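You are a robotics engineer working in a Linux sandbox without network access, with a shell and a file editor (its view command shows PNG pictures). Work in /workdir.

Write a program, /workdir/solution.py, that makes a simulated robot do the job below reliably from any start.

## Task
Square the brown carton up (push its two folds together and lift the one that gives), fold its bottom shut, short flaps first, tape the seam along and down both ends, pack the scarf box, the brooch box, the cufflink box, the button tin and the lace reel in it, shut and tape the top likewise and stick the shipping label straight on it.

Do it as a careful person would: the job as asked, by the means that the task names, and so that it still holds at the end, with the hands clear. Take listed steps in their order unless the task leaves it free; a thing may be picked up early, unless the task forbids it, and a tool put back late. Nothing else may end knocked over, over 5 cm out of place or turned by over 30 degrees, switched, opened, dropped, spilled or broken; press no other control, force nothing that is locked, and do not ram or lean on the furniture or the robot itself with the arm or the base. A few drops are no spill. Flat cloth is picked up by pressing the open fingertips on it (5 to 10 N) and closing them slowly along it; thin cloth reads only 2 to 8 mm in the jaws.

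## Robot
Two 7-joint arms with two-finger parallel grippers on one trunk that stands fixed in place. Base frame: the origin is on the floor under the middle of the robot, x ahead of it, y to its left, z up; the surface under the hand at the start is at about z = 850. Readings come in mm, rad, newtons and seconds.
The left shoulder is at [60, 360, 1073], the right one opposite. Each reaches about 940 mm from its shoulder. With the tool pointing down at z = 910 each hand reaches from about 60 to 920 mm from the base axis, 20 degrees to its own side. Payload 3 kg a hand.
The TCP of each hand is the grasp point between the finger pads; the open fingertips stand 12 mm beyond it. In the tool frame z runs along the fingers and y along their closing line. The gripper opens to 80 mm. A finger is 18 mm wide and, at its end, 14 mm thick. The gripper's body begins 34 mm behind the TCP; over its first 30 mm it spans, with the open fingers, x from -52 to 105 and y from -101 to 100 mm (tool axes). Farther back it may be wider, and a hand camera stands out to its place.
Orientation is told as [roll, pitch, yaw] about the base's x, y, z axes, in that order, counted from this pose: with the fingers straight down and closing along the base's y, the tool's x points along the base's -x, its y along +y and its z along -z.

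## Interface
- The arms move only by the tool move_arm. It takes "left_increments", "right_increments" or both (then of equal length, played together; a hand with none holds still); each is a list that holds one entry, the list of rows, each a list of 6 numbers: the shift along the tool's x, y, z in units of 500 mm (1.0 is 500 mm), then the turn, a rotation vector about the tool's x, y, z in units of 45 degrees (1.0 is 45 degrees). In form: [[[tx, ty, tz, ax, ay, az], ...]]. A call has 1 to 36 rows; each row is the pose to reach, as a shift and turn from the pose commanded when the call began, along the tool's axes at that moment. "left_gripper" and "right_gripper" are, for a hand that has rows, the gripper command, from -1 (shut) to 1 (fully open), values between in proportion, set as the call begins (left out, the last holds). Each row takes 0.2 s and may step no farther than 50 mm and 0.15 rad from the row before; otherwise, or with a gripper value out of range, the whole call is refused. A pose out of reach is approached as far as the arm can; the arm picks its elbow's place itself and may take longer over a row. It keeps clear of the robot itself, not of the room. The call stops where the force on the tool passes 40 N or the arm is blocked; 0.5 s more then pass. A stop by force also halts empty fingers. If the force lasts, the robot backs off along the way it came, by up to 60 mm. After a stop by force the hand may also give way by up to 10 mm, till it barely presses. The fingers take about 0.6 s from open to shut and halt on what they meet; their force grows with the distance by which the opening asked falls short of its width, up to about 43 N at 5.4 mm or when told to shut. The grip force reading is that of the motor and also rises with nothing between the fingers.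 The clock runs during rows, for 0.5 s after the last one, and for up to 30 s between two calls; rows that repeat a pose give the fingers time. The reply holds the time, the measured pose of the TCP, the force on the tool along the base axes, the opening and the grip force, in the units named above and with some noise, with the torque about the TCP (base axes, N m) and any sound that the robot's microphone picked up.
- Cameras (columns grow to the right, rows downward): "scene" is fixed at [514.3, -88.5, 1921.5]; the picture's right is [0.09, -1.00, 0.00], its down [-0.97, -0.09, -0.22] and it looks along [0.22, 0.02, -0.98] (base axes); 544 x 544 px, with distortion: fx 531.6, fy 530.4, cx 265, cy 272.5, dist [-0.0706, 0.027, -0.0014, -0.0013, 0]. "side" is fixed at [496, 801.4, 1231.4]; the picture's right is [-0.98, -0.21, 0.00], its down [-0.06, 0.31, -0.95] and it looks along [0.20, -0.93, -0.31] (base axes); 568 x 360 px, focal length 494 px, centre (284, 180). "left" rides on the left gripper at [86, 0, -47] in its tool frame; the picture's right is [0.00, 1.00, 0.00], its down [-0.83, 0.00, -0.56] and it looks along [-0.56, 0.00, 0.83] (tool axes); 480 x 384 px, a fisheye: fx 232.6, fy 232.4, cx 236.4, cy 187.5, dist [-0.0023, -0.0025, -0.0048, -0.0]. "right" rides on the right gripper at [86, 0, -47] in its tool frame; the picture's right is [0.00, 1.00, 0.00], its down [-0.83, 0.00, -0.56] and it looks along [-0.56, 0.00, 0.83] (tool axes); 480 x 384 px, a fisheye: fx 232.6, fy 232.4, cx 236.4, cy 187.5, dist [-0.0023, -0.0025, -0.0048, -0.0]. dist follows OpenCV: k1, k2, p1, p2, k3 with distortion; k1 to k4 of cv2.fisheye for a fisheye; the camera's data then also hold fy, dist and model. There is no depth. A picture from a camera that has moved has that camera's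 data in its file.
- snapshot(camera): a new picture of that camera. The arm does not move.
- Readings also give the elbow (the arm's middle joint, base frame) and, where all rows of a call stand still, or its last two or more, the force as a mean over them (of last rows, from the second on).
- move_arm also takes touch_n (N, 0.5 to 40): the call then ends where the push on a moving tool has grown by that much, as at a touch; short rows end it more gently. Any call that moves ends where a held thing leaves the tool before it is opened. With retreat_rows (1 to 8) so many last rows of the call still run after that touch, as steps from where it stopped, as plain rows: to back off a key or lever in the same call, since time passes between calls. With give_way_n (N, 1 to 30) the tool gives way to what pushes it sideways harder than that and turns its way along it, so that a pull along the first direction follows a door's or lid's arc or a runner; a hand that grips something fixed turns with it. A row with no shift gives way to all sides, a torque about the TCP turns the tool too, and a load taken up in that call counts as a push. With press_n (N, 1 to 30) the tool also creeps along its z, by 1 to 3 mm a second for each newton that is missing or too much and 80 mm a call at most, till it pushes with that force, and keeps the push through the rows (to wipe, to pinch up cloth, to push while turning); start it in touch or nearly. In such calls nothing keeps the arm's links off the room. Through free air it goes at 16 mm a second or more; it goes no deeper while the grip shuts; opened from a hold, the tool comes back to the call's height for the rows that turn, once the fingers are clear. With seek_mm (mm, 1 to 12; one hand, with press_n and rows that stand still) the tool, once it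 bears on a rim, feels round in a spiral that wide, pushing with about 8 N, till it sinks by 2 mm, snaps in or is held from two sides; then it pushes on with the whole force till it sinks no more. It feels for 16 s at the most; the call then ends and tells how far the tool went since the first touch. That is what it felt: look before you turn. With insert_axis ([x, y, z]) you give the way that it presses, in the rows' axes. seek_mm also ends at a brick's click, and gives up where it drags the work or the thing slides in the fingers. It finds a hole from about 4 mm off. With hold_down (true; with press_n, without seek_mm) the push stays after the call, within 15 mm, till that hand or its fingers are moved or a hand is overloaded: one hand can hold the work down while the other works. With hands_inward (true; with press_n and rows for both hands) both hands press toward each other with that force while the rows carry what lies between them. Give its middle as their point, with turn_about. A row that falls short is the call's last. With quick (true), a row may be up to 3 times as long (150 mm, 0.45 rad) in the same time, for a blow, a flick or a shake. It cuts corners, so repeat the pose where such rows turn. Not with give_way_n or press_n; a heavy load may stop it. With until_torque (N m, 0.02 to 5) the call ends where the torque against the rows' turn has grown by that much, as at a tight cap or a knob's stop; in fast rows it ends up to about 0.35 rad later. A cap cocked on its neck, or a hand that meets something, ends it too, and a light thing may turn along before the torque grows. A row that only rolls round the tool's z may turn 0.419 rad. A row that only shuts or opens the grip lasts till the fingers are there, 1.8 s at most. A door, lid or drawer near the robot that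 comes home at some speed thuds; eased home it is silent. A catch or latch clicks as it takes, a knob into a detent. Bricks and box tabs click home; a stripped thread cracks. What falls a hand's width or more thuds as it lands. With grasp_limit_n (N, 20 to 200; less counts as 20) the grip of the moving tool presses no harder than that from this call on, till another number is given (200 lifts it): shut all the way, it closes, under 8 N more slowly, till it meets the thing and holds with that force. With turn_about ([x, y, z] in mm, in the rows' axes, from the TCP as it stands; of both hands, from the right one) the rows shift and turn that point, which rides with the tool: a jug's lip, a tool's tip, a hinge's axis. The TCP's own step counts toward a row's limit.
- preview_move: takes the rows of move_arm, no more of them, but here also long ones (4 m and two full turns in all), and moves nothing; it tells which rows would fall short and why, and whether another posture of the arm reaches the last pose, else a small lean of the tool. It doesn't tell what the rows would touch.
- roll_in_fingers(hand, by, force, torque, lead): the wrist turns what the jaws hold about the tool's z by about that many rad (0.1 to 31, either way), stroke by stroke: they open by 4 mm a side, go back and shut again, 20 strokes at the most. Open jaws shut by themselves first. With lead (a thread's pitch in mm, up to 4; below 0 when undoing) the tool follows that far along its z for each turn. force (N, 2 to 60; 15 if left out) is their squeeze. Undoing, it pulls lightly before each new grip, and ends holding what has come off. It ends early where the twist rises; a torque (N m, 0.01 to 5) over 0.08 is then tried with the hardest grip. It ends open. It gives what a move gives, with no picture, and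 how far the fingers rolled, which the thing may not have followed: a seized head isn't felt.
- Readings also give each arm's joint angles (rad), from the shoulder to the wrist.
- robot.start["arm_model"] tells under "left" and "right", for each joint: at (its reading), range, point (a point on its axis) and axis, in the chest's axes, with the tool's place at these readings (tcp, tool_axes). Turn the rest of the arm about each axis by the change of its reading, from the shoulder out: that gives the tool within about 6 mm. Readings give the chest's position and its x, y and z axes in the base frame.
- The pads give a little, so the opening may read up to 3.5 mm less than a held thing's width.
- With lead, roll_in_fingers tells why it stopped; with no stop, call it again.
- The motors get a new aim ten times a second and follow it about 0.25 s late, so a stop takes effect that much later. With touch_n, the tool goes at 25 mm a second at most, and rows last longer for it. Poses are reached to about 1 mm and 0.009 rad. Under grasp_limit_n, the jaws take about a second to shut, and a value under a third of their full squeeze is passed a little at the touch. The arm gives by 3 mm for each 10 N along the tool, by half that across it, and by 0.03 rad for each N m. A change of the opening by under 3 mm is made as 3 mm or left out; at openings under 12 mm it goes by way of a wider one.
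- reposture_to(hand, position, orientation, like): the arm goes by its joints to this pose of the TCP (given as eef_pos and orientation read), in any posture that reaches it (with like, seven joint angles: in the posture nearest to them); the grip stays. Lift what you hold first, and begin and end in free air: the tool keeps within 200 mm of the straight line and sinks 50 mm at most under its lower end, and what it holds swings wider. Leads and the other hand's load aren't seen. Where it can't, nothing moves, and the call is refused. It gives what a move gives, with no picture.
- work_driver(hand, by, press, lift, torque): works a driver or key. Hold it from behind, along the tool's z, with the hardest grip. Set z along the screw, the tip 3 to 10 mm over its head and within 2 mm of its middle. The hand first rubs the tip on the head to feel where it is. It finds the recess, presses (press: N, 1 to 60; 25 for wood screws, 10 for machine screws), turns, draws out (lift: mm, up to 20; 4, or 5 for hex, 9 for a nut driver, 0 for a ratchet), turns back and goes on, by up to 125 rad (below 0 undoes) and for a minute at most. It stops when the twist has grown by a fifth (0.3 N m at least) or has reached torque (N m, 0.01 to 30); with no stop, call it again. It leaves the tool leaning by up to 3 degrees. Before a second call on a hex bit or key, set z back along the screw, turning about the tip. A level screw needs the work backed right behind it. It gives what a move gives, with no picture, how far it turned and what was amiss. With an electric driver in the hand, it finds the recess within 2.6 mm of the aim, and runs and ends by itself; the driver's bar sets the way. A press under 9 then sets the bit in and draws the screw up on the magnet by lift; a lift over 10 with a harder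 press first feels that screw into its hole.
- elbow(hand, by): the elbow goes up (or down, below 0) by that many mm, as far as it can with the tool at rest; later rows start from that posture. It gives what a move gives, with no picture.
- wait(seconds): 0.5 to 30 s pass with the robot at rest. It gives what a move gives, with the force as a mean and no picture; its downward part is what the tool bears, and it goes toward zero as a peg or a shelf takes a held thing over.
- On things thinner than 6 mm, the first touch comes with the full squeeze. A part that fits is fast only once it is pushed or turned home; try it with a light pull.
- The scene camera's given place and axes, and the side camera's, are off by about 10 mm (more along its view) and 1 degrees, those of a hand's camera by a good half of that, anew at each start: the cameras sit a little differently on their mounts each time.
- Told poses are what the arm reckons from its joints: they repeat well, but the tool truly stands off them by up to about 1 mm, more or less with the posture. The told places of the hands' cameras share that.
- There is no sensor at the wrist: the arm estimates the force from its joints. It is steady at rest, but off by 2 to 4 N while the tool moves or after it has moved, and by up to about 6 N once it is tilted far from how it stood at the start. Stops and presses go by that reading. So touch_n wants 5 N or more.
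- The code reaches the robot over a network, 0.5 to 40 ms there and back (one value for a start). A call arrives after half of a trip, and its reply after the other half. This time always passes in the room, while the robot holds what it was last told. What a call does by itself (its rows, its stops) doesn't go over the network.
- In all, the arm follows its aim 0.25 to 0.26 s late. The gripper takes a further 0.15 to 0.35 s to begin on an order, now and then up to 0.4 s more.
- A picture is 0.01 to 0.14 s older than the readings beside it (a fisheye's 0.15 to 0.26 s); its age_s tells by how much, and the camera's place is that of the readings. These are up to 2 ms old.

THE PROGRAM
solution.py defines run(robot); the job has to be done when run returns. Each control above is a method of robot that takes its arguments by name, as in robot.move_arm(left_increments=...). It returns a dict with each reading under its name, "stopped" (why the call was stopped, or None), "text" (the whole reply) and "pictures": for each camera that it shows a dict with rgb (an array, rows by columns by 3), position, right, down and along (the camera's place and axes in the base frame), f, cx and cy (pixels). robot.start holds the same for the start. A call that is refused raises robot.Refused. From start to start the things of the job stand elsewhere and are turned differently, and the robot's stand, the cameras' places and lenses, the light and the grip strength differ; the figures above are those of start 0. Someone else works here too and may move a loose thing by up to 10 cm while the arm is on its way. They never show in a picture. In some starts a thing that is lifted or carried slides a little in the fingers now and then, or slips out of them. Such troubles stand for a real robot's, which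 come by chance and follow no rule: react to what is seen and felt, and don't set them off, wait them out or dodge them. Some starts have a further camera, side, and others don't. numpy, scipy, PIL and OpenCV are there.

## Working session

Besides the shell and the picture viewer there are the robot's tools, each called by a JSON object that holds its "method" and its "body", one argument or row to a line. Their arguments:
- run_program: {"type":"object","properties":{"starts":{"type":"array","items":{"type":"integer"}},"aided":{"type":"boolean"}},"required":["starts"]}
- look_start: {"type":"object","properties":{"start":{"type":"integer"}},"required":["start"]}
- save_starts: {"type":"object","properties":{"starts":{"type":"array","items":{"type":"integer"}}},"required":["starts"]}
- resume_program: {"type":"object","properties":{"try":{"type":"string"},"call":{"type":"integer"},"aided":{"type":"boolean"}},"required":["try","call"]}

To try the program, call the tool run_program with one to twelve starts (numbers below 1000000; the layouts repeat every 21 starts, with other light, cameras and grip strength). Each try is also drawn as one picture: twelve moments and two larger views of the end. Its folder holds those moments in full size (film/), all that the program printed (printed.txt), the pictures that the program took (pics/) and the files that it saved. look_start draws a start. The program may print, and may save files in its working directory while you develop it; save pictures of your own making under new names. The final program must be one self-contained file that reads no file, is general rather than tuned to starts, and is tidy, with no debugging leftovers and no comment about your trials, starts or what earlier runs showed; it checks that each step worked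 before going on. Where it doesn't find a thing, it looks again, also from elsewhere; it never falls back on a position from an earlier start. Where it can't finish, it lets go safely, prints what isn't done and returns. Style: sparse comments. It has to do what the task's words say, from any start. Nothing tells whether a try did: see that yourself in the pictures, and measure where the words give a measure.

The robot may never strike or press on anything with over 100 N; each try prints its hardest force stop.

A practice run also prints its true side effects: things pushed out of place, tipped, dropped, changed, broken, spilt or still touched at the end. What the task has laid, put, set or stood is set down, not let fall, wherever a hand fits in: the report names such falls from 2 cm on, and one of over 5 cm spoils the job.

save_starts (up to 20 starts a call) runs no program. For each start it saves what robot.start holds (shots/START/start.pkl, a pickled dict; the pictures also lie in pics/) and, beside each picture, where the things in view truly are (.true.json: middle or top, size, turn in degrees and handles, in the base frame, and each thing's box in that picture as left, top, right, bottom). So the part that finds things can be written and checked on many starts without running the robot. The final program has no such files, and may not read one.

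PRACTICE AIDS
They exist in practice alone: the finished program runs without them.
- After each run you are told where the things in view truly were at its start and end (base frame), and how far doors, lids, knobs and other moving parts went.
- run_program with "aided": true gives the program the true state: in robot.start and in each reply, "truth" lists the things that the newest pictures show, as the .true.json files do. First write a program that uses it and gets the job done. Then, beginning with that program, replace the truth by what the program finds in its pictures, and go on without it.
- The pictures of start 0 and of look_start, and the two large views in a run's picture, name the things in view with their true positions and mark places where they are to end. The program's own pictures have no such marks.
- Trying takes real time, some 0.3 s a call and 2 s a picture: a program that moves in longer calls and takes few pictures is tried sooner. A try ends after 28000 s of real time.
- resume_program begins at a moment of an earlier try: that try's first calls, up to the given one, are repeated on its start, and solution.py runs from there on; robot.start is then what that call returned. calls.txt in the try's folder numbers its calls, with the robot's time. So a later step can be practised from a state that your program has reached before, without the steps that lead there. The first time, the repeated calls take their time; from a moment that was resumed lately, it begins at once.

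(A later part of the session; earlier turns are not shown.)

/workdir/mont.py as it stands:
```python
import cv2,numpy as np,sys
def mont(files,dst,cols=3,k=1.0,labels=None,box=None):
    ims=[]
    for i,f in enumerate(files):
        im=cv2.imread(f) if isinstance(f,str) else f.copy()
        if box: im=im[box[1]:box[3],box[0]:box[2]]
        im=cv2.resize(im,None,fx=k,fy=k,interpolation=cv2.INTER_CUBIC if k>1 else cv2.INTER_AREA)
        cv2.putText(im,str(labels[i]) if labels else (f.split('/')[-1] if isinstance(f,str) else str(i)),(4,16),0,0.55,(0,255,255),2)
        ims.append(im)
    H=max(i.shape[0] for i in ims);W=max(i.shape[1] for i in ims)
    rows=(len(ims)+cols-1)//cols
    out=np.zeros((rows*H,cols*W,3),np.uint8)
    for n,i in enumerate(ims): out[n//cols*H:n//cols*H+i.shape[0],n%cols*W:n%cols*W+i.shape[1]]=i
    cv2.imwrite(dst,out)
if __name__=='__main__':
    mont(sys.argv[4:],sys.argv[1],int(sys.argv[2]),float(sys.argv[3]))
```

```bash
cd /workdir && cat t16.py; cat dev.py | head -150; grep -n -A200 "=== 2" runs/064*/log.txt | cut -c1-170 | head -60
```

```text
exec(open('dev.py').read()); exec(open('dry.py').read())
note=lambda *a:None
def say(A): print(A.joints("left").round(1),A.joints("right").round(1))
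Arms.look=lambda s,h,way=None,**o:(s.go(h,way,hold=2,**o) if way is not None else None)
see_carton=lambda views,B,rim,shape,play,spread=0:(B,np.array(shape,float))
note_tube=lambda F,s,c:(F,s)
find_tube=lambda v,F:(F,52,1)
find_flat=lambda v,F,s:(F,1)
find_gun=lambda *a:(room.gun,1)
find_label=lambda *a:(room.label,1)
find_thing=lambda v,n,*a:(room.things[n],1,1)
_mv=Fake.move_arm
def mv(s,**k):
    r=_mv(s,**k)
    if 'touch_n' in k: r['stopped']='touch'
    return r
Fake.move_arm=mv
_tg,_pg=take_gun,put_gun
def take_gun(A,G): r=_tg(A,G); Fake.gun=True; return r
def put_gun(A,G): _pg(A,G); Fake.gun=False
n=int(sys.argv[1]); edge=float(sys.argv[2]); T=true(n)
room=types.SimpleNamespace(edge=edge)
room.things={k:shifted(tframe(T[k]),(8+THINGS[k][0][2])*Z) for k in THINGS}
room.mat=apply(tframe(T['brooch box']),[(-48,-126,0),(143,-126,0),(143,126,0),(-48,126,0)])
room.gun=shifted(on_table(edge+200,float(sys.argv[3]),0),29*Z); room.label=shifted(tframe(T['shipping label'],90),75*Z)
room.carton=tframe(T['brown carton'])
left, right = room.mat[:, 1].min(), room.gun[1, 3] + 64
room.flat = on_table(np.clip(700, room.edge + 135, room.edge + 155), min(max(-15, right + 345), left - 160), -90)
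room.work = on_table(np.clip(room.edge + 125, 645, 700), np.clip(left - 130, -90, -40), -11)
print(spot(room.flat),spot(room.work))
A=Arms(Fake()); Fake.near=10
for h,t in zip(HANDS,(vec(720, 170, TABLE), vec(730, -270, TABLE))): A.ready(h,viewing(t,300,5,68))
for st in STEPS[1:]:
    print('==',st.__name__,A.robot.clock,A.robot.calls); st(A,room)
import glob,pickle,json,sys
for _f in sorted(glob.glob("/workdir/src/[a-z]_*.py")): exec(compile(open(_f).read(),_f,"exec"))
np.set_printoptions(precision=2, suppress=True, linewidth=200)
def start(i): return pickle.load(open(f'/workdir/shots/{i}/start.pkl','rb'))
def true(i):
    T={}
    for f in glob.glob(f'/workdir/shots/{i}/pics/*.true.json'):
        for t in json.load(open(f))['things']: T[t['name']]=t
    return T
S0=start(0)
CH={h:Chain(S0,h) for h in HANDS}
def load(f): return pickle.load(open(f,'rb'))
def iks(h,T,n=30,seed=0):
    rng=np.random.default_rng(seed);c=CH[h];out=[]
    for k in range(n):
        q0=c.zero if k==0 else rng.uniform(c.low,c.high)
        q,e=c.solve(T,q0,rounds=100)
        if e<1: out.append(q)
    return out
def pk(f): return load(f)['pic']
def tri(obs):
    A=np.zeros((3,3));b=np.zeros(3);L=[]
    for pic,px in obs:
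        d=rays(pic,np.array(px,float));M=np.eye(3)-np.outer(d,d);A+=M;b+=M@pic['position'];L.append((M,pic['position']))
    p=np.linalg.solve(A,b)
    return p,[round(float(np.linalg.norm(M@(p-c))),1) for M,c in L]
def gridded(pic,T,xs,ys,k=4,step=10):
    X_=np.arange(xs[0],xs[1],1/k);Y_=np.arange(ys[1],ys[0],-1/k)
    im=plan_view(pic,T,X_,Y_)[:,:,::-1].copy()
    ov=im.copy()
    for x in range(int(np.ceil(xs[0]/step)*step),xs[1],step):
        c=int((x-xs[0])*k);cv2.line(ov,(c,0),(c,im.shape[0]),(255,255,0),1)
    for y in range(int(np.ceil(ys[0]/step)*step),ys[1],step):
        c=int((ys[1]-y)*k);cv2.line(ov,(0,c),(im.shape[1],c),(255,255,0),1)
    im=cv2.addWeighted(im,.75,ov,.25,0)
    for x in range(int(np.ceil(xs[0]/step/2)*step*2),xs[1],step*2): cv2.putText(im,str(x),(int((x-xs[0])*k)-12,im.shape[0]-4),0,.4,(0,255,255),1)
    for y in range(int(np.ceil(ys[0]/step/2)*step*2),ys[1],step*2): cv2.putText(im,str(y),(0,int((ys[1]-y)*k)+4),0,.4,(0,255,255),1)
    return im
from mont import mont
for _c in CH.values(): _c.low[3]=0.47
def track(h,path,q,margin=0.05):
    out=[];worst=0
    for T in path:
        q,e=CH[h].solve(T,q,margin);out.append(q);worst=max(worst,e)
    return np.array(out),worst
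def dense(way,step=25,turn=0.15):
    out=[way[0]]
    for a,b in zip(way,way[1:]):
        d,t=gap(a,b);n=max(1,int(max(d/step,t/turn))+1);out+=[blend(a,b,(k+1)/n) for k in range(n)]
    return out
def elbow(h,q): return CH[h].forward(q)[1][3]
def families(h,way,n=40,zmin=1200):
    P=dense(way);res=[]
    for q in iks(h,P[0],n):
        Q,w=track(h,P,q)
        ez=min(elbow(h,x)[2] for x in Q[::4])
        if ez<zmin: continue
        m=np.minimum(Q-CH[h].low,CH[h].high-Q).min(0)
        res.append((w>1,-m.min(),w,Q[0],Q[-1],m.argmin()+1,elbow(h,Q[0])))
    res.sort(key=lambda r:r[:2])
    for r in res[:4]: print(h,'miss %.0f margin %.2f j%d'%(r[2],-r[1],r[5]),r[3],r[4],r[6].round())
def best(h,way,n=12,zmin=1050,q0=None):
    P=dense(way);res=[]
    for q in (iks(h,P[0],n) if q0 is None else [np.array(q0,float)]):
        Q,w=track(h,P,q)
        ez=min(elbow(h,x)[2] for x in Q[::4])
        if ez<zmin and q0 is None: continue
        m=np.minimum(Q-CH[h].low,CH[h].high-Q).min(0)
        res.append((w>1,-m.min(),w,Q[0],Q[-1],m.argmin()+1,np.abs(np.diff(Q,axis=0)).max()))
    res.sort(key=lambda r:r[:2])
    if not res: return 'none'
    r=res[0];return 'miss %3.0f margin %.2f j%d maxdq %.2f '%(r[2],-r[1],r[5],r[6])+str(r[3].round(1))+str(r[4].round(1))
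def handpose(st,h): return pose(st[h+"_eef_pos"],Rotation.from_euler("xyz",st[h+"_orientation"]).as_matrix()@DOWN)
def view_of(f,mount=None):
    d=load(f);st=d['state']
    blocks=[b for h in HANDS for b in hand_blocks(handpose(st,h),st[h+'_grip_width'])]
    mount=d.get('mount') if mount is None else mount
    v=View(mounted(d['pic'],mount) if mount is not None else d['pic'],blocks); v.file=f; v.truth=d['truth']; v.state=st
    return v
def survey_views(d):
    M=load('/workdir/mounts.pkl')
    return {h:[view_of(f,M[d,h]) for f in sorted(glob.glob(f'{d}/p*_{h}.pkl'))[:5]] for h in HANDS}
def drawn(v,T,edges,blocks=(),k=2,colour=(0,255,0),im=None):
    if im is None: im=cv2.resize(v.pic['rgb'][:,:,::-1],None,fx=k,fy=k,interpolation=cv2.INTER_CUBIC)
    P=apply(T,edges[:,:3]);ok=v.sees(P,[(T@F,h) for F,h in blocks])
    for p in project(v.pic,P[ok]): cv2.circle(im,tuple(int(round((c+.5)*k*16-8)) for c in p),16,colour,-1,cv2.LINE_AA,4)
    return im
def tframe(t,dyaw=0): return on_table(*t['centre'][:2],t['yaw']+dyaw)
def truths(vs,n=None):
    T={} if n is None else true(n)
    for v in vs:
        for t in v.truth or []: T[t['name']]=t
    return T

_dbg=open('/workdir/src/dbg.py').read()
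for _name in ('truth','true_front','true_box','true_carton','flat'):
    _a=_dbg.index('def %s('%_name); exec(_dbg[_a:_dbg.index('\n\n\n',_a)])
def as_A(*vs): return types.SimpleNamespace(last={'truth':[t for v in vs for t in v.truth or []]})
def pfile(d,n): return glob.glob(f'{d}/p{n:02d}_*.pkl')[0]
28:=== 2 shut_bottom t=136.7
29-SEEN p16 carton [675.2 -52.8 -11. ] [ 86   1  -4 -24 -34] score 0.38 err [-2.2  1.9  0.2] [ 1.  1. -4. -2. -1.]
30-[75] t=150.8 | l [ 696   43 1082] e1.6/0.01 F[ 4.  -1.6  0.9] w3.4 | r [ 605  -61 1059] e4.8/0.01 F[3.1 3.6 9.7] w0.0
31-       wall=99 b[L56 R-0 F-33 B-23] t[L0 - - -] at [689.3 -57.5 976.6] yaw -10.6 v[   0    0 -100]
32-[81] t=151.7 | r [ 607  -61 1055] e4.9/0.00 F[3.5 5.2 9. ] w0.0
33-       wall=99 b[L64 R-0 F-33 B-23] t[L0 - - -] at [689.3 -57.8 976.5] yaw -10.4 v[   0    0 -100]
34-[87] t=152.6 | r [ 609  -62 1051] e5.1/0.01 F[5.5 5.1 9.3] w0.0
35-       wall=98 b[L72 R-0 F-33 B-23] t[L0 - - -] at [689.2 -57.7 976.5] yaw -10.3 v[   0    0 -100]
36-[93] t=153.6 | r [ 610  -62 1050] e8.1/0.01 F[ 3.6 -0.3 16. ] w0.0
37-       wall=98 b[L72 R-0 F-33 B-23] t[L0 - - -] at [689.2 -57.5 976.4] yaw -10.2 v[   0    0 -100]
38-[draw 4] t=154.3 | r [ 606  -62 1048] e6.9/0.01 F[ 6.2 -0.4 11.7] w0.0
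39-       wall=96 b[L77 R-0 F-33 B-23] t[L0 - - -] at [686.3 -57.2 976.6] yaw -10.4 v[   0    0 -100]
40-[draw 8] t=155.0 | r [ 602  -62 1046] e5.4/0.01 F[ 5.4 -1.2  9.8] w0.0
41-       wall=94 b[L81 R-0 F-33 B-23] t[L0 - - -] at [683.3 -56.8 976.7] yaw -10.8 v[   0    0 -100]
42-[99] t=156.0 | r [ 602  -62 1046] e8.3/0.01 F[ 6.4 -1.4 16.8] w0.0
43-       wall=94 b[L81 R-0 F-33 B-23] t[L0 - - -] at [683.  -56.2 976.7] yaw -10.8 v[   0    0 -100]
44-[draw 12] t=156.9 | r [ 598  -62 1041] e4.1/0.01 F[ 4.9 -0.9  8.4] w0.0
45-       wall=92 b[L93 R-0 F-36 B-23] t[L0 - F1 -] at [680.3 -56.1 976.7] yaw -10.9 v[   0    0 -100]
46-[105] t=157.8 | r [ 598  -62 1036] e4.2/0.01 F[3.5 0.2 8.4] w0.0
47-       wall=92 b[L101 R-0 F-38 B-23] t[L0 - F1 -] at [680.  -56.1 976.7] yaw -11.0 v[   0    0 -100]
48-[126] t=159.0 | l [ 696   43 1082] e1.6/0.01 F[2.  0.4 3.1] w3.4 | r [ 597  -61 1029] e4.3/0.02 F[ 3.5 -0.8  6. ] w0.0
49-       wall=92 b[L116 R-0 F-42 B-23] t[L0 - F1 -] at [679.4 -55.7 976.7] yaw -11.2 v[   0    0 -100]
50-[off] t=161.3 | l [ 696   43 1082] e1.6/0.01 F[3.4 0.2 3.3] w3.4 | r [ 586  -58 1081] e0.7/0.01 F[ 0.9  1.7 -1.1] w0.0
51-       wall=91 b[L59 R-0 F-33 B-22] t[L0 - - -] at [678.6 -55.3 976.3] yaw -11.0 v[   0    0 -100]
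52-[corner] t=171.1 | l [ 593   41 1088] e2.1/0.01 F[2.8 1.1 3.6] w3.4 | r [ 674 -168 1136] e1.4/0.01 F[ 0.6  1.  -0.2] w0.0
53-       wall=83 b[L59 R-0 F-33 B-2] t[L0 - - -] at [668.6 -55.  976.6] yaw -11.6 v[   0    0 -100]
54-SEEN p17 carton [666.8 -52.  -11.1] [ 87  65  -6  -2 -34] score 0.31 err [-11.3   2.9   0.3] [ 4.  6. -6.  1. -1.]
55-[75] t=183.7 | l [ 592   44 1086] e2.3/0.02 F[1.5 5.8 2.8] w5.6 | r [ 737  -70 1075] e19.4/0.01 F[-1.6 -4.6 29.5] w0.0
56-       wall=77 b[L59 R46 F-33 B-10] t[- R-0 - -] at [657.2 -58.5 976.3] yaw -12.9 v[   0    0 -100]
57-[81] t=184.6 | r [ 735  -70 1072] e22.4/0.02 F[-2.7 -6.1 37. ] w0.0
58-       wall=77 b[L59 R50 F-33 B-12] t[- R-0 - -] at [657.1 -59.3 976.3] yaw -12.7 v[   0    0 -100]
59-[draw 4] t=185.4 | r [ 738  -70 1070] e21.0/0.01 F[-5.3 -4.  34.5] w0.0
60-       wall=77 b[L59 R50 F-33 B-12] t[- R-0 - -] at [657.1 -59.5 976.4] yaw -12.3 v[   0    0 -100]
61-[draw 8] t=186.1 | r [ 742  -70 1068] e19.0/0.01 F[-5.8 -3.2 30.7] w0.0
62-       wall=77 b[L59 R50 F-33 B-13] t[- R-0 - -] at [657.2 -59.8 976.6] yaw -12.3 v[   0    0 -100]
63-[draw 12] t=186.8 | r [ 745  -71 1066] e16.7/0.01 F[-3.8 -2.6 27.8] w0.0
64-       wall=77 b[L59 R51 F-33 B-13] t[- R-0 - -] at [657.2 -60.  976.6] yaw -12.2 v[   0    0 -100]
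65-[draw 16] t=187.6 | r [ 749  -72 1064] e14.4/0.01 F[-4.  -0.9 23.4] w0.0
66-       wall=77 b[L59 R51 F-33 B-13] t[- R-0 - -] at [657.3 -60.1 976.7] yaw -12.2 v[   0    0 -100]
67-[draw 10] t=188.5 | r [ 747  -73 1062] e13.6/0.01 F[ 8.  -1.6 19.9] w0.0
68-       wall=78 b[L59 R51 F-33 B-12] t[- R-0 - -] at [656.2 -61.  976.4] yaw -12.3 v[   0    0 -100]
69-[draw 4] t=189.4 | r [ 744  -74 1061] e13.9/0.02 F[17.  -3.6 19. ] w0.0
70-       wall=78 b[L59 R52 F-33 B-12] t[- R-0 - -] at [655.  -61.7 976.2] yaw -12.6 v[   0    0 -100]
71-[draw -2] t=190.4 | r [ 740  -76 1060] e15.7/0.03 F[22.6 -7.2 17.1] w0.0
72-       wall=79 b[L59 R53 F-33 B-11] t[- R-0 - -] at [652.4 -62.1 976.2] yaw -13.9 v[   0    0 -100]
73-[draw -8] t=191.3 | r [ 736  -78 1059] e17.9/0.03 F[ 27.  -11.   16.9] w0.0
74-       wall=79 b[L59 R54 F-33 B-11] t[- R-0 - -] at [649.  -62.5 976.2] yaw -15.0 v[   0    0 -100]
75-[draw 0] t=192.3 | r [ 739  -76 1060] e14.5/0.02 F[ 11.1 -10.6  16.1] w0.0
76-       wall=79 b[L59 R54 F-33 B-12] t[- R-0 - -] at [650.2 -61.5 977. ] yaw -14.5 v[  -1    0 -100]
77-[draw 8] t=193.2 | r [ 743  -74 1062] e12.9/0.01 F[ 0.4 -6.5 19.3] w0.0
78-       wall=78 b[L59 R54 F-33 B-13] t[- R-0 - -] at [652.6 -61.2 978.1] yaw -13.0 v[  -1    1 -100]
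79-[draw 16] t=194.1 | r [ 749  -72 1062] e12.7/0.01 F[-1.7 -0.8 20.7] w0.0
80-       wall=83 b[L59 R54 F-33 B-6] t[- R-0 - -] at [659.5 -58.5 977.8] yaw -12.6 v[  -1    0 -100]
81-FAILED ['main:1288', 'shut_bottom:1160', 'fold_flaps:847'] a short flap catches on the rim
82-[fail] t=194.1 | l [ 590   43 1090] e4.2/0.01 F[-6.7  5.1  9. ] w4.2 | r [ 749  -72 1062] e12.7/0.01 F[-1.7 -0.8 20.7] w0.0
83-[-0.   0.   0.5  2.3 -1.1  0.2  1.3] [ 0.1  0.7  0.5  1.2 -0.4  1.3 -0.8]
84-      see wall=83 b[L59 R54 F-33 B-6] t[- R-0 - -] at [659.6 -58.2 977.8] yaw -12.8 v[  -2    0 -100]
```

```bash
cd /workdir && cat src/b_kin.py src/c_cam.py src/e_fit.py src/f_find.py; cat last.sh; ls runs | tail -5; ls runs/056*; grep -h "wall=" runs/056*/log.txt runs/056*/printed.txt 2>/dev/null | cut -c1-110 | head -50
```

```text
class Chain:
    """Kinematics of one arm in the base frame."""

    def __init__(self, start, hand):
        model = start["arm_model"][hand]
        chest = pose(start["chest position"], np.array(start["chest axes"]).T)
        self.zero = np.array(model["at"])
        self.low, self.high = np.array(model["range"]).T
        self.low[3] = max(self.low[3], 0.47)
        self.points = apply(chest, model["point"])
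        self.axes = np.array([chest[:3, :3] @ unit(a) for a in model["axis"]])
        axes = Rotation.from_matrix(np.array(model["tool_axes"]).T).as_matrix()
        self.tool = chest @ pose(model["tcp"], axes)

    def forward(self, q):
        T, points, axes = np.eye(4), [], []
        for p, a, angle in zip(self.points, self.axes, q - self.zero):
            points.append(apply(T, p))
            axes.append(T[:3, :3] @ a)
            R = cv2.Rodrigues(a * angle)[0]
            T = T @ pose(p - R @ p, R)
        return T @ self.tool, np.array(points), np.array(axes)

    def solve(self, goal, q, margin=0.05, rounds=60, held=()):
        """Joint angles near q for a pose, and how far (mm) they miss it."""
        q = np.array(q, float)
        low, high = self.low + margin, self.high - margin
        for _ in range(rounds):
            T, points, axes = self.forward(q)
            error = np.r_[goal[:3, 3] - T[:3, 3], 300 * cv2.Rodrigues(goal[:3, :3] @ T[:3, :3].T)[0].ravel()]
            miss = np.linalg.norm(error)
            if miss < 0.3:
                break
            J = np.vstack([np.cross(axes, T[:3, 3] - points).T, 300 * axes.T])
            J[:, list(held)] = 0
            for _ in range(2):
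                dq = J.T @ np.linalg.solve(J @ J.T + 100 * np.eye(6), error)
                J[:, ((q <= low) & (dq < 0)) | ((q >= high) & (dq > 0))] = 0
            q = np.clip(q + dq * min(1, 0.3 / (np.abs(dq).max() + 1e-9)), low, high)
        return q, miss

    def elbow_out(self, goal, shoulder=0.0):
        tries = [self.solve(goal, (shoulder, 0.3, 0.3, 1.8, 0, 1.2, roll), held=[0]) for roll in (-0.8, -2.8, 1.2)]
        return min(tries, key=lambda t: round(t[1] / 5))[0]


def camera_axes(pic):
    return Rotation.from_matrix(np.column_stack([pic["right"], pic["down"], pic["along"]])).as_matrix()


def project(pic, pts):
    """Pixels of base-frame points."""
    c = (np.asarray(pts, float) - pic["position"]) @ camera_axes(pic)
    x, y, z = c[..., 0], c[..., 1], c[..., 2]
    k = pic.get("dist", np.zeros(5))
    if pic.get("model") == "fisheye":
        r = np.hypot(x, y) + 1e-9
        t = np.minimum(np.arctan2(r, z), 1.45)
        s = t * (1 + k[0] * t**2 + k[1] * t**4 + k[2] * t**6 + k[3] * t**8) / r
        u, v = x * s, y * s
    else:
        z = np.maximum(z, 1)
        x, y = np.clip(x / z, -1.2, 1.2), np.clip(y / z, -1.2, 1.2)
        r = x * x + y * y
        s = 1 + k[0] * r + k[1] * r**2 + k[4] * r**3
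        u = x * s + 2 * k[2] * x * y + k[3] * (r + 2 * x * x)
        v = y * s + k[2] * (r + 2 * y * y) + 2 * k[3] * x * y
    return np.stack([pic["cx"] + pic["f"] * u, pic["cy"] + pic.get("fy", pic["f"]) * v], -1)


def rays(pic, px):
    """Unit base-frame directions through pixels."""
    px = np.asarray(px, float)
    K = np.array([[pic["f"], 0, pic["cx"]], [0, pic.get("fy", pic["f"]), pic["cy"]], [0, 0, 1]])
    k = np.asarray(pic.get("dist", np.zeros(5)), float)
    undo = cv2.fisheye.undistortPoints if pic.get("model") == "fisheye" else cv2.undistortPoints
    n = undo(px.reshape(-1, 1, 2), K, k).reshape(-1, 2)
    d = np.column_stack([n, np.ones(len(n))]) @ camera_axes(pic).T
    return (d / np.linalg.norm(d, axis=1, keepdims=True)).reshape(*px.shape[:-1], 3)


def on_level(pic, px, z):
    d = rays(pic, px)
    return pic["position"] + d * ((z - pic["position"][2]) / d[..., 2:])


def sample(pic, pts, image=None):
    px = project(pic, pts).astype(np.float32)
    return cv2.remap(pic["rgb"] if image is None else image, px[..., 0], px[..., 1], cv2.INTER_LINEAR)


def plan_view(pic, T, xs, ys, image=None):
    """The picture laid onto the plane z = 0 of the frame T; rows follow ys, columns xs."""
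    gx, gy = np.meshgrid(xs, ys)
    return sample(pic, apply(T, np.stack([gx, gy, 0 * gx], -1)), image)


def viewing(target, distance, heading, dip):
    """The hand whose camera looks at the target from that distance."""
    level = vec(cos(heading), sin(heading), 0)
    z = level * cos(dip + 34) - Z * sin(dip + 34)
    R = aim(z, -level * sin(dip + 34) - Z * cos(dip + 34))
    return pose(target - distance * (level * cos(dip) - Z * sin(dip)) - R @ CAMERA, R)


BINS = 12


def block(T, xs, ys, zs):
    """A box given by its extents in the frame T, as its own frame and half sizes."""
    span = np.array([xs, ys, zs], float)
    return T @ pose(span.mean(1)), np.abs(span[:, 1] - span[:, 0]) / 2


def hand_blocks(T, width):
    half = width / 2
    return [block(T, (-23, 23), (-104, 104), (-100, -31)), block(T, (-55, -20), (-19, 19), (-85, -40)),
            block(T, (-46, 46), (-46, 46), (-300, -100)),
            block(T, (-12, 12), (half - 2, half + 28), (-34, 15)), block(T, (-12, 12), (2 - half, -half - 28), (-34, 15))]


def hidden(eye, points, blocks, slack=0.0):
    """Which points a box stands in front of."""
    out = np.zeros(points.shape[:-1], bool)
    for T, half in blocks:
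        start, way = apply(inv(T), eye), (points - eye) @ T[:3, :3] + 1e-9
        a, b = (-half + slack - start) / way, (half - slack - start) / way
        enter, leave = np.minimum(a, b).max(-1), np.maximum(a, b).min(-1)
        out |= (enter < leave) & (leave > 0) & (enter < 1)
    return out


def outline(corners, closed=True, step=9.0):
    """Points along a chain of corners, each with the direction of its edge."""
    corners = np.asarray(corners, float)
    parts = []
    for a, b in zip(corners, np.roll(corners, -1, 0) if closed else corners[1:]):
        n = max(1, round(np.linalg.norm(b - a) / step))
        parts.append(np.c_[a + np.outer((np.arange(n) + 0.5) / n, b - a), np.tile(unit(b - a), (n, 1))])
    return np.vstack(parts)


def rectangle(xs, ys, z, step=9.0):
    return outline([(xs[0], ys[0], z), (xs[1], ys[0], z), (xs[1], ys[1], z), (xs[0], ys[1], z)], step=step)


def circle(x, y, z, radius, count=28):
    a = np.arange(count) * 2 * math.pi / count
    return np.c_[x + radius * np.cos(a), y + radius * np.sin(a), z + 0 * a, -np.sin(a), np.cos(a), 0 * a]


def carried(T, edges):
    return np.c_[apply(T, edges[:, :3]), edges[:, 3:] @ T[:3, :3].T]


def on_table(x, y, yaw):
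    return pose(vec(x, y, TABLE), rot(Z, yaw))


class View:
    """A picture with how well an edge of each direction fits each of its pixels."""

    def __init__(self, pic, blocks):
        self.pic, self.blocks, self.maps = pic, blocks, {}
        image = cv2.GaussianBlur(np.log(pic["rgb"].astype(np.float32) + 12), (0, 0), 0.8)
        gx, gy = (cv2.Scharr(image, -1, *d) / 32 for d in ((1, 0), (0, 1)))
        xx, xy, yy = ((a * b).sum(2) for a, b in ((gx, gx), (gx, gy), (gy, gy)))
        local = cv2.GaussianBlur(cv2.dilate(np.sqrt(xx + yy), np.ones((5, 5))), (0, 0), 1.5)
        rows, columns = np.indices(xx.shape)
        lens = np.hypot(columns - pic["cx"], rows - pic["cy"]) < 232
        self.sharp = []
        for k in range(BINS):
            c, s = cos(180 * k / BINS), sin(180 * k / BINS)
            along, across = xx * c * c + 2 * xy * c * s + yy * s * s, xx * s * s - 2 * xy * c * s + yy * c * c
            self.sharp.append(lens * np.maximum(np.sqrt(np.abs(across)) - 1.5 * np.sqrt(np.abs(along)), 0) / (local + 0.035))

    def scores(self, points, directions, blur):
        if blur not in self.maps:
            wide = np.ones((2 * blur + 1,) * 2)
            self.maps[blur] = np.vstack([cv2.GaussianBlur(cv2.dilate(m, wide), (0, 0), 0.6 * blur) if blur else m for m in self.sharp])
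        height = len(self.sharp[0])
        px = project(self.pic, points)
        d = project(self.pic, points + directions) - px
        k = np.round(np.arctan2(d[..., 1], d[..., 0]) * BINS / math.pi) % BINS
        rows = np.where((px[..., 1] > 1) & (px[..., 1] < height - 2), px[..., 1] + k * height, -9)
        return cv2.remap(self.maps[blur], px[..., 0].astype(np.float32), rows.astype(np.float32), cv2.INTER_LINEAR)

    def sees(self, points, blocks=()):
        px, eye = project(self.pic, points), self.pic["position"]
        inside = (np.hypot(px[..., 0] - self.pic["cx"], px[..., 1] - self.pic["cy"]) < 230) & (px[..., 1] > 2) & (px[..., 1] < 380)
        return inside & ~hidden(eye, points, self.blocks) & ~hidden(eye, points, blocks, 0.6)


def fit(views, model, place, spread, shape=(), play=()):
    """Lays a model's edges on the pictures. It stands on the table at place (x, y, yaw), give or take the spread (mm, degrees);
    the angles of its shape may differ by their play. Returns place, shape and how well the edges fit, from 0 to 1."""
    place, shape, reach = np.array(place, float), np.array(shape, float), vec(*np.broadcast_to(spread[0], 2), spread[1])
    low, high = shape - play, shape + play
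    size = np.linalg.norm(model(*shape)[0][:, :2], axis=1).max()
    scale = np.mean([np.linalg.norm(v.pic["position"] - vec(*place[:2], TABLE + 60)) / v.pic["f"] for v in views])

    def seen(angles):
        T, (edges, blocks) = on_table(*place), model(*angles)
        return [np.flatnonzero(v.sees(apply(T, edges[:, :3]), [(T @ F, half) for F, half in blocks])) for v in views]

    def rate(places, angles, shown, blur):
        edges, total = model(*angles)[0], np.zeros(len(places))
        c, s = np.cos(np.radians(places[:, 2:])), np.sin(np.radians(places[:, 2:]))
        for view, use in zip(views, shown):
            if len(use):
                x, y, z, dx, dy, dz = edges[use].T
                points = np.stack([places[:, :1] + c * x - s * y, places[:, 1:2] + s * x + c * y, TABLE + z + 0 * c], -1)
                total += view.scores(points, np.stack([c * dx - s * dy, s * dx + c * dy, dz + 0 * c], -1), blur).sum(1)
        return total

    def variants(i, by, count):
        return [np.where(np.arange(len(shape)) == i, a, shape) for a in np.unique(np.clip(shape[i] + by * np.arange(-count, count + 1), low[i], high[i]))]

    first = step = max(4.0, min(9.0, reach[0] / 6))
    while step > 0.3:
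        blur, shown, steps = round(0.55 * step / scale - 0.2), seen(shape), vec(step, step, math.degrees(step / size))
        axes = [p + d * np.arange(-round(r / d), round(r / d) + 1) for p, r, d in zip(place, reach, steps)]
        places = np.stack(np.meshgrid(*axes), -1).reshape(-1, 3)
        shapes = variants(0, 0.6 * step, math.ceil(play[0] / 0.6 / step) if step == first else 2) if len(shape) else [shape]
        thin = 1 + len(shapes) * len(places) * sum(map(len, shown)) // 8000000
        parts = np.array_split(places, len(places) // 3000 + 1)
        rates = np.array([np.concatenate([rate(part, a, [use[::thin] for use in shown], blur) for part in parts]) for a in shapes])
        i, j = np.unravel_index(rates.argmax(), rates.shape)
        shape, place = shapes[i], places[j]
        shown = seen(shape)
        for i in range(1, len(shape)):
            options = variants(i, 0.8 * step, math.ceil(play[i] / 0.8 / step) if step > 1.4 else 4)
            shape = max(options, key=lambda a: rate(place[None], a, shown, blur)[0])
        reach, step = (1.5 if step == first else 1) * steps * (reach > 0), step / 2
    shown = seen(shape)
    return place, shape, rate(place[None], shape, shown, 0)[0] / max(sum(map(len, shown)), len(model(*shape)[0]) / 5)


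def heading(T):
    return math.degrees(math.atan2(T[1, 0], T[0, 0]))


def spot(T):
    return vec(T[0, 3], T[1, 3], heading(T))


def likeness(view, colour):
    """How much each pixel has that colour, whatever the light."""
    image = np.log(cv2.GaussianBlur(view.pic["rgb"].astype(np.float32), (0, 0), 1) + 12)
    off = image - np.log(vec(*colour) + 12).astype(np.float32)
    shade = off.mean(2, keepdims=True)
    return np.exp(-((off - shade) ** 2).sum(2) / 0.06 - (shade[..., 0] / 0.8) ** 4)


def patches(views, colour, height, radius, middle, reach, count=1):
    """The places within reach of the middle where a patch of that colour and radius lies at that height, best first."""
    cell = 4.0
    xs, ys = (c + np.arange(-r - 40, r + 41, cell) for c, r in zip(middle, np.broadcast_to(reach, 2)))
    points = np.stack([*np.meshgrid(xs, ys), np.full((len(ys), len(xs)), TABLE + height)], -1)
    shown = [v.sees(points) for v in views]
    share = sum(sample(v.pic, points, likeness(v, colour)) * s for v, s in zip(views, shown)) / (sum(shown) + 0.3)
    rate = cv2.GaussianBlur(share, (0, 0), 0.5 * radius / cell) - 0.7 * cv2.GaussianBlur(share, (0, 0), 1.5 * radius / cell)
    rate, points = rate[10:-10, 10:-10], points[10:-10, 10:-10]
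    peaks = rate == cv2.dilate(rate, np.ones((13, 13)))
    return [(points[peaks][i, :2], rate[peaks][i]) for i in np.argsort(-rate[peaks])[:count]]


def rigid(edges, *blocks):
    return lambda: (edges, blocks)


def find_edge(views):
    """The x of the table's front edge."""
    edge = rigid(outline([(0, -500, 0), (0, 500, 0)], False, 16))
    place, _, score = fit(views, edge, (550, 0, 0), ((110, 0), 3))
    return place[0], score


def flat_edges():
    parts = [outline([(40, -125.7, 10), (259, -125.7, 7), (259, 125.7, 7), (40, 125.7, 10)], False),
             outline([(40, -121.6, 10), (-107, -123, 6), (-107, 123, 6), (40, 121.6, 10)], False)]
    parts += [outline([(u, 53 * side, 10), (u, 121 * side, 10)], False, 4) for u in (37.5, 42.5) for side in (1, -1)]
    return carried(pose(-75 * X), np.vstack(parts))


def find_flat(views, near, spread):
    """The frame of the flat carton's lower long wall, x towards the fold that lifts."""
    place, _, score = fit(views, rigid(flat_edges()), spot(near @ pose(75 * X)), spread)
    return on_table(*place) @ pose(-75 * X), score


def find_mat(views):
    """The corners of the mat that the things lie on."""
    (middle, _), = patches(views, (125, 88, 105), 5, 110, (740, 230), (180, 200))
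    corners = [(-95, -126, 5), (95, -126, 5), (95, 126, 5), (-95, 126, 5)]
    place, _, score = fit(views, rigid(outline(corners)), (*middle, 0), (45, 90))
    return apply(on_table(*place), corners), score


def find_gun(views, near=(780, -440), reach=(140, 180)):
    edges = np.vstack([circle(0, 0, 53, 38.3), circle(0, 0, 53, 53.5),
                       outline([(-76, -16, 41), (-187, -16, 41), (-187, -38, 41), (-76, -38, 41)], False, 5)])
    found = []
    for middle, _ in patches(views, (175, 52, 45), 53, 38, near, reach, 2):
        place, _, score = fit(views, rigid(edges), (*middle, 0), (20, 40))
        found.append((on_table(*place) @ pose(vec(-36, -10, 29)), score))
    return max(found, key=lambda f: f[1])


def find_label(views, near=(910, -350), reach=(130, 150)):
    """The label on its feeder, x along its length and away from the robot."""
    found = []
    for middle, _ in patches(views, (205, 200, 192), 75, 40, near, reach, 3):
        place, _, score = fit(views, rigid(rectangle((-58, 58), (-38.5, 38.5), 75, 6)), (*middle, 0), (40, 25))
        found.append((shifted(on_table(*place), 75 * Z), score))
    return max(found, key=lambda f: f[1])


def solid(size, base):
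    """The edges and the body of a box or, if it is as long as wide, of a drum."""
    x, y, top = size[0] / 2, size[1] / 2, base + size[2]
    if x == y:
        return rigid(np.vstack([circle(0, 0, top, x), circle(0, 0, base, x, 14)]), block(pose(), (-22, 22), (-22, 22), (base - 1, top - 1)))
    posts = [outline([(a, b, base), (a, b, top)], False) for a in (-x, x) for b in (-y, y)]
    return rigid(np.vstack([rectangle((-x, x), (-y, y), top, 5), rectangle((-x, x), (-y, y), base), *posts]),
                 block(pose(), (-x, x), (-y, y), (base, top)))


def find_thing(views, name, near, reach, base=7):
    """The middle of a thing's top, x along its length."""
    size, colour = THINGS[name][:2]
    found = []
    for middle, share in patches(views, colour, base + size[2], size[1] / 2, near, reach, 3):
        if share > 0.04:
            place, _, score = fit(views, solid(size, base), (*middle, 0), (12 + (size[0] - size[1]) / 2, 90 * (size[0] != size[1])))
            found.append((shifted(on_table(*place), (base + size[2] + 1) * Z), score, share))
    return max(found, key=lambda f: f[1] * f[2] ** 0.5, default=(None, 0, 0))


@functools.cache
def sheet(length, height):
    return np.vstack([outline([(-length / 2, y, 0), (-length / 2, y, height), (length / 2, y, height), (length / 2, y, 0)], step=12)
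                      for y in (0, CARD)])


def carton(rim, shear, *flaps, frame=pose()):
    """The standing carton about its middle, x along it. Its upper flaps (near, far, left, right) are folded inwards by these angles."""
    across, end = SHORT / 2 * vec(cos(shear), sin(shear), 0), vec(sin(shear), -cos(shear), 0)
    sides = ((-LONG / 2 * X, -end, SHORT, SUNK), (LONG / 2 * X, end, SHORT, SUNK), (across, Y, LONG, 0), (-across, -Y, LONG, 0))
    panels = []
    for (middle, out, length, sunk), angle in zip(sides, flaps):
        side = frame @ pose(middle, np.column_stack([vec(out[1], -out[0], 0), out, Z]))
        panels += [(side @ pose(sunk * Z), length, rim - 2 * sunk), (side @ pose((rim - sunk) * Z, rot(X, angle)), length - 5, FLAP)]
    return (np.vstack([carried(T, sheet(length, height)) for T, length, height in panels]),
            [block(T, (-length / 2, length / 2), (0, CARD), (0, height)) for T, length, height in panels])


def skewed(shear):
    """The middle of a sheared carton, seen from where it would be if it were squared about its left wall."""
    return pose(SHORT / 2 * vec(-cos(shear), 1 - sin(shear), 0))


def find_carton(views, near, rim, shape, play, spread=(12, 6)):
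    place, shape, score = fit(views, functools.partial(carton, rim), spot(near @ skewed(shape[0])), spread, shape, play)
    return on_table(*place) @ inv(skewed(shape[0])), shape, score


def find_tube(views, near):
    """The frame of the opened carton that lies on its long wall, and the angle at which its short walls stand."""
    lying = pose(vec(0, -FLAP - WALL / 2, SHORT / 2 + CARD), rot(X, -90))
    place, shape, score = fit(views, lambda a: carton(RIM_DOWN, 180 - a, 0, 0, 0, 0, frame=lying @ skewed(180 - a)), spot(near), (25, 10), (50,), (45,))
    return on_table(*place), shape[0], score
#!/bin/bash
# prints the newest run's log, each truth line joined to the line before
d=$(ls -d /workdir/runs/* | tail -1); echo $d
python3 - "$d/log.txt" "${1:-200}" <<'P'
import sys,re
out=[]
for l in open(sys.argv[1]):
    l=l.rstrip()
    l=re.sub(r'\[ +','[',re.sub(r' +',' ',l)) if not l.startswith('      ') else '\0'+re.sub(r'\[ +','[',re.sub(r' +',' ',l)).replace(' v[0 0 100]','').replace(' v[0 0 -100]','').replace(' b[- - - -]','').replace(' t[- - - -]','')
    if l[0:1]=='\0' and out: out[-1]+=' ::'+l[1:]
    else: out.append(l.strip('\0'))
for l in out: print(l[:int(sys.argv[2])])
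P
063_start19
063_start3
063_start4
064_start1
065_start1
calls.txt
film
film.png
log.txt
p01_scene.pkl
p01_scene.png
p02_press.pkl
p02_press.png
p03_scene.pkl
p03_scene.png
pics
printed.txt
solution.py
      see wall=88 b[- - - B90] t[L0 R-0 F-32 B-31] at [701.3 -39.1 903.5] yaw 159.8 v[ -1  -2 100]
       wall=88 b[- R90 F90 -] t[L0 R67 F-32 B-24] at [702.7 -40.8 903.5] yaw 160.8 v[ -1  -2 100]
       wall=88 b[- R90 F90 -] t[L0 R73 F-32 B-24] at [702.7 -40.8 903.5] yaw 160.8 v[ -1  -2 100]
       wall=88 b[- R90 F90 B90] t[- R78 F-32 B-24] at [702.7 -40.8 903.5] yaw 160.7 v[ -1  -2 100]
       wall=88 b[- R90 F90 B90] t[- R85 F-32 B-24] at [702.6 -40.9 903.5] yaw 160.7 v[  0  -2 100]
       wall=88 b[- R90 F90 B90] t[- R91 F-34 B-24] at [702.5 -41.  903.5] yaw 160.7 v[  0  -2 100]
       wall=88 b[- R90 F90 B90] t[- R97 F-37 B-24] at [702.4 -41.  903.3] yaw 160.7 v[  0  -2 100]
       wall=88 b[- R90 F90 B90] t[- R108 F-41 B-24] at [701.7 -41.2 903.4] yaw 160.6 v[  0  -1 100]
       wall=88 b[- R90 - B90] t[L0 R54 F-41 B-24] at [702.  -40.  903.4] yaw 160.3 v[ -1  -2 100]
       wall=88 b[- R90 - B90] t[L0 R54 F-41 B-18] at [698.2 -41.9 902.5] yaw 159.8 v[  0   0 100]
       wall=88 b[L90 - - -] t[L70 R54 F-41 B-2] at [697.9 -40.3 902.7] yaw 159.6 v[  0   0 100]
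       wall=88 b[L90 - - -] t[L73 R55 F-41 B-2] at [697.3 -40.3 902.5] yaw 159.5 v[  0   0 100]
       wall=88 b[L90 - - -] t[L77 R57 F-41 B-2] at [697.1 -40.4 902.5] yaw 159.4 v[  0  -1 100]
       wall=88 b[L90 - - -] t[L80 R60 F-41 B-2] at [697.1 -40.2 902.5] yaw 159.3 v[  0  -1 100]
       wall=88 b[L90 - - -] t[L85 R64 F-41 B-2] at [696.4 -40.1 902.5] yaw 159.3 v[  0  -1 100]
       wall=88 b[L90 - - -] t[L88 R66 F-41 B-2] at [696.6 -40.2 902.5] yaw 159.1 v[  0   0 100]
       wall=88 b[L90 - F90 -] t[L94 R71 F-41 B-2] at [696.6 -40.1 902.6] yaw 159.1 v[  0   0 100]
       wall=88 b[L90 - F90 -] t[L101 R76 F-41 B-2] at [696.4 -40.1 902.6] yaw 159.3 v[  0  -1 100]
       wall=88 b[L90 - F90 B90] t[L113 R83 - B-2] at [696.4 -40.2 902.7] yaw 159.2 v[  0  -1 100]
       wall=88 b[L90 - - -] t[L57 R54 F-41 B-3] at [698.1 -41.2 902.7] yaw 159.3 v[  0  -1 100]
       wall=88 b[- - F90 -] t[L57 R75 F-41 B-3] at [698.7 -40.8 902.8] yaw 159.7 v[  0  -1 100]
       wall=88 b[- - F90 -] t[L81 R81 F-41 B-3] at [700.  -40.4 902.6] yaw 160.3 v[  0  -1 100]
       wall=88 b[L90 - F90 -] t[L91 R91 F-41 B-3] at [699.8 -40.2 902.5] yaw 160.2 v[  0   0 100]
       wall=88 b[L90 - F90 -] t[L91 R91 F-41 B40] at [699.2 -39.5 902.8] yaw 160.3 v[  0  -1 100]
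       wall=88 b[- R90 - B90] t[L84 R88 F-41 B40] at [699.  -39.5 902.9] yaw 159.9 v[  0  -1 100]
       wall=88 b[- R90 - B90] t[L84 R88 F-55 B42] at [701.1 -32.7 902.8] yaw 161.1 v[  0  -1 100]
       wall=89 b[L90 - F90 -] t[L90 R89 F86 B41] at [700.6 -34.3 903.2] yaw 161.5 v[  0  -1 100]
       wall=89 b[L90 - F90 -] t[L90 R89 F87 B14] at [700.9 -36.6 902.6] yaw 161.1 v[  0  -1 100]
       wall=89 b[L90 R90 - -] t[L90 R90 F87 B86] at [700.4 -36.6 902.5] yaw 161.5 v[  0   0 100]
       wall=89 b[- R90 F90 B90] t[- R89 F84 B85] at [700.3 -36.9 902.5] yaw 161.5 v[  0   0 100]
      see wall=89 b[- R90 F90 B90] t[- R89 F84 B85] at [700.3 -36.8 902.5] yaw 161.5 v[  0   0 100]
```

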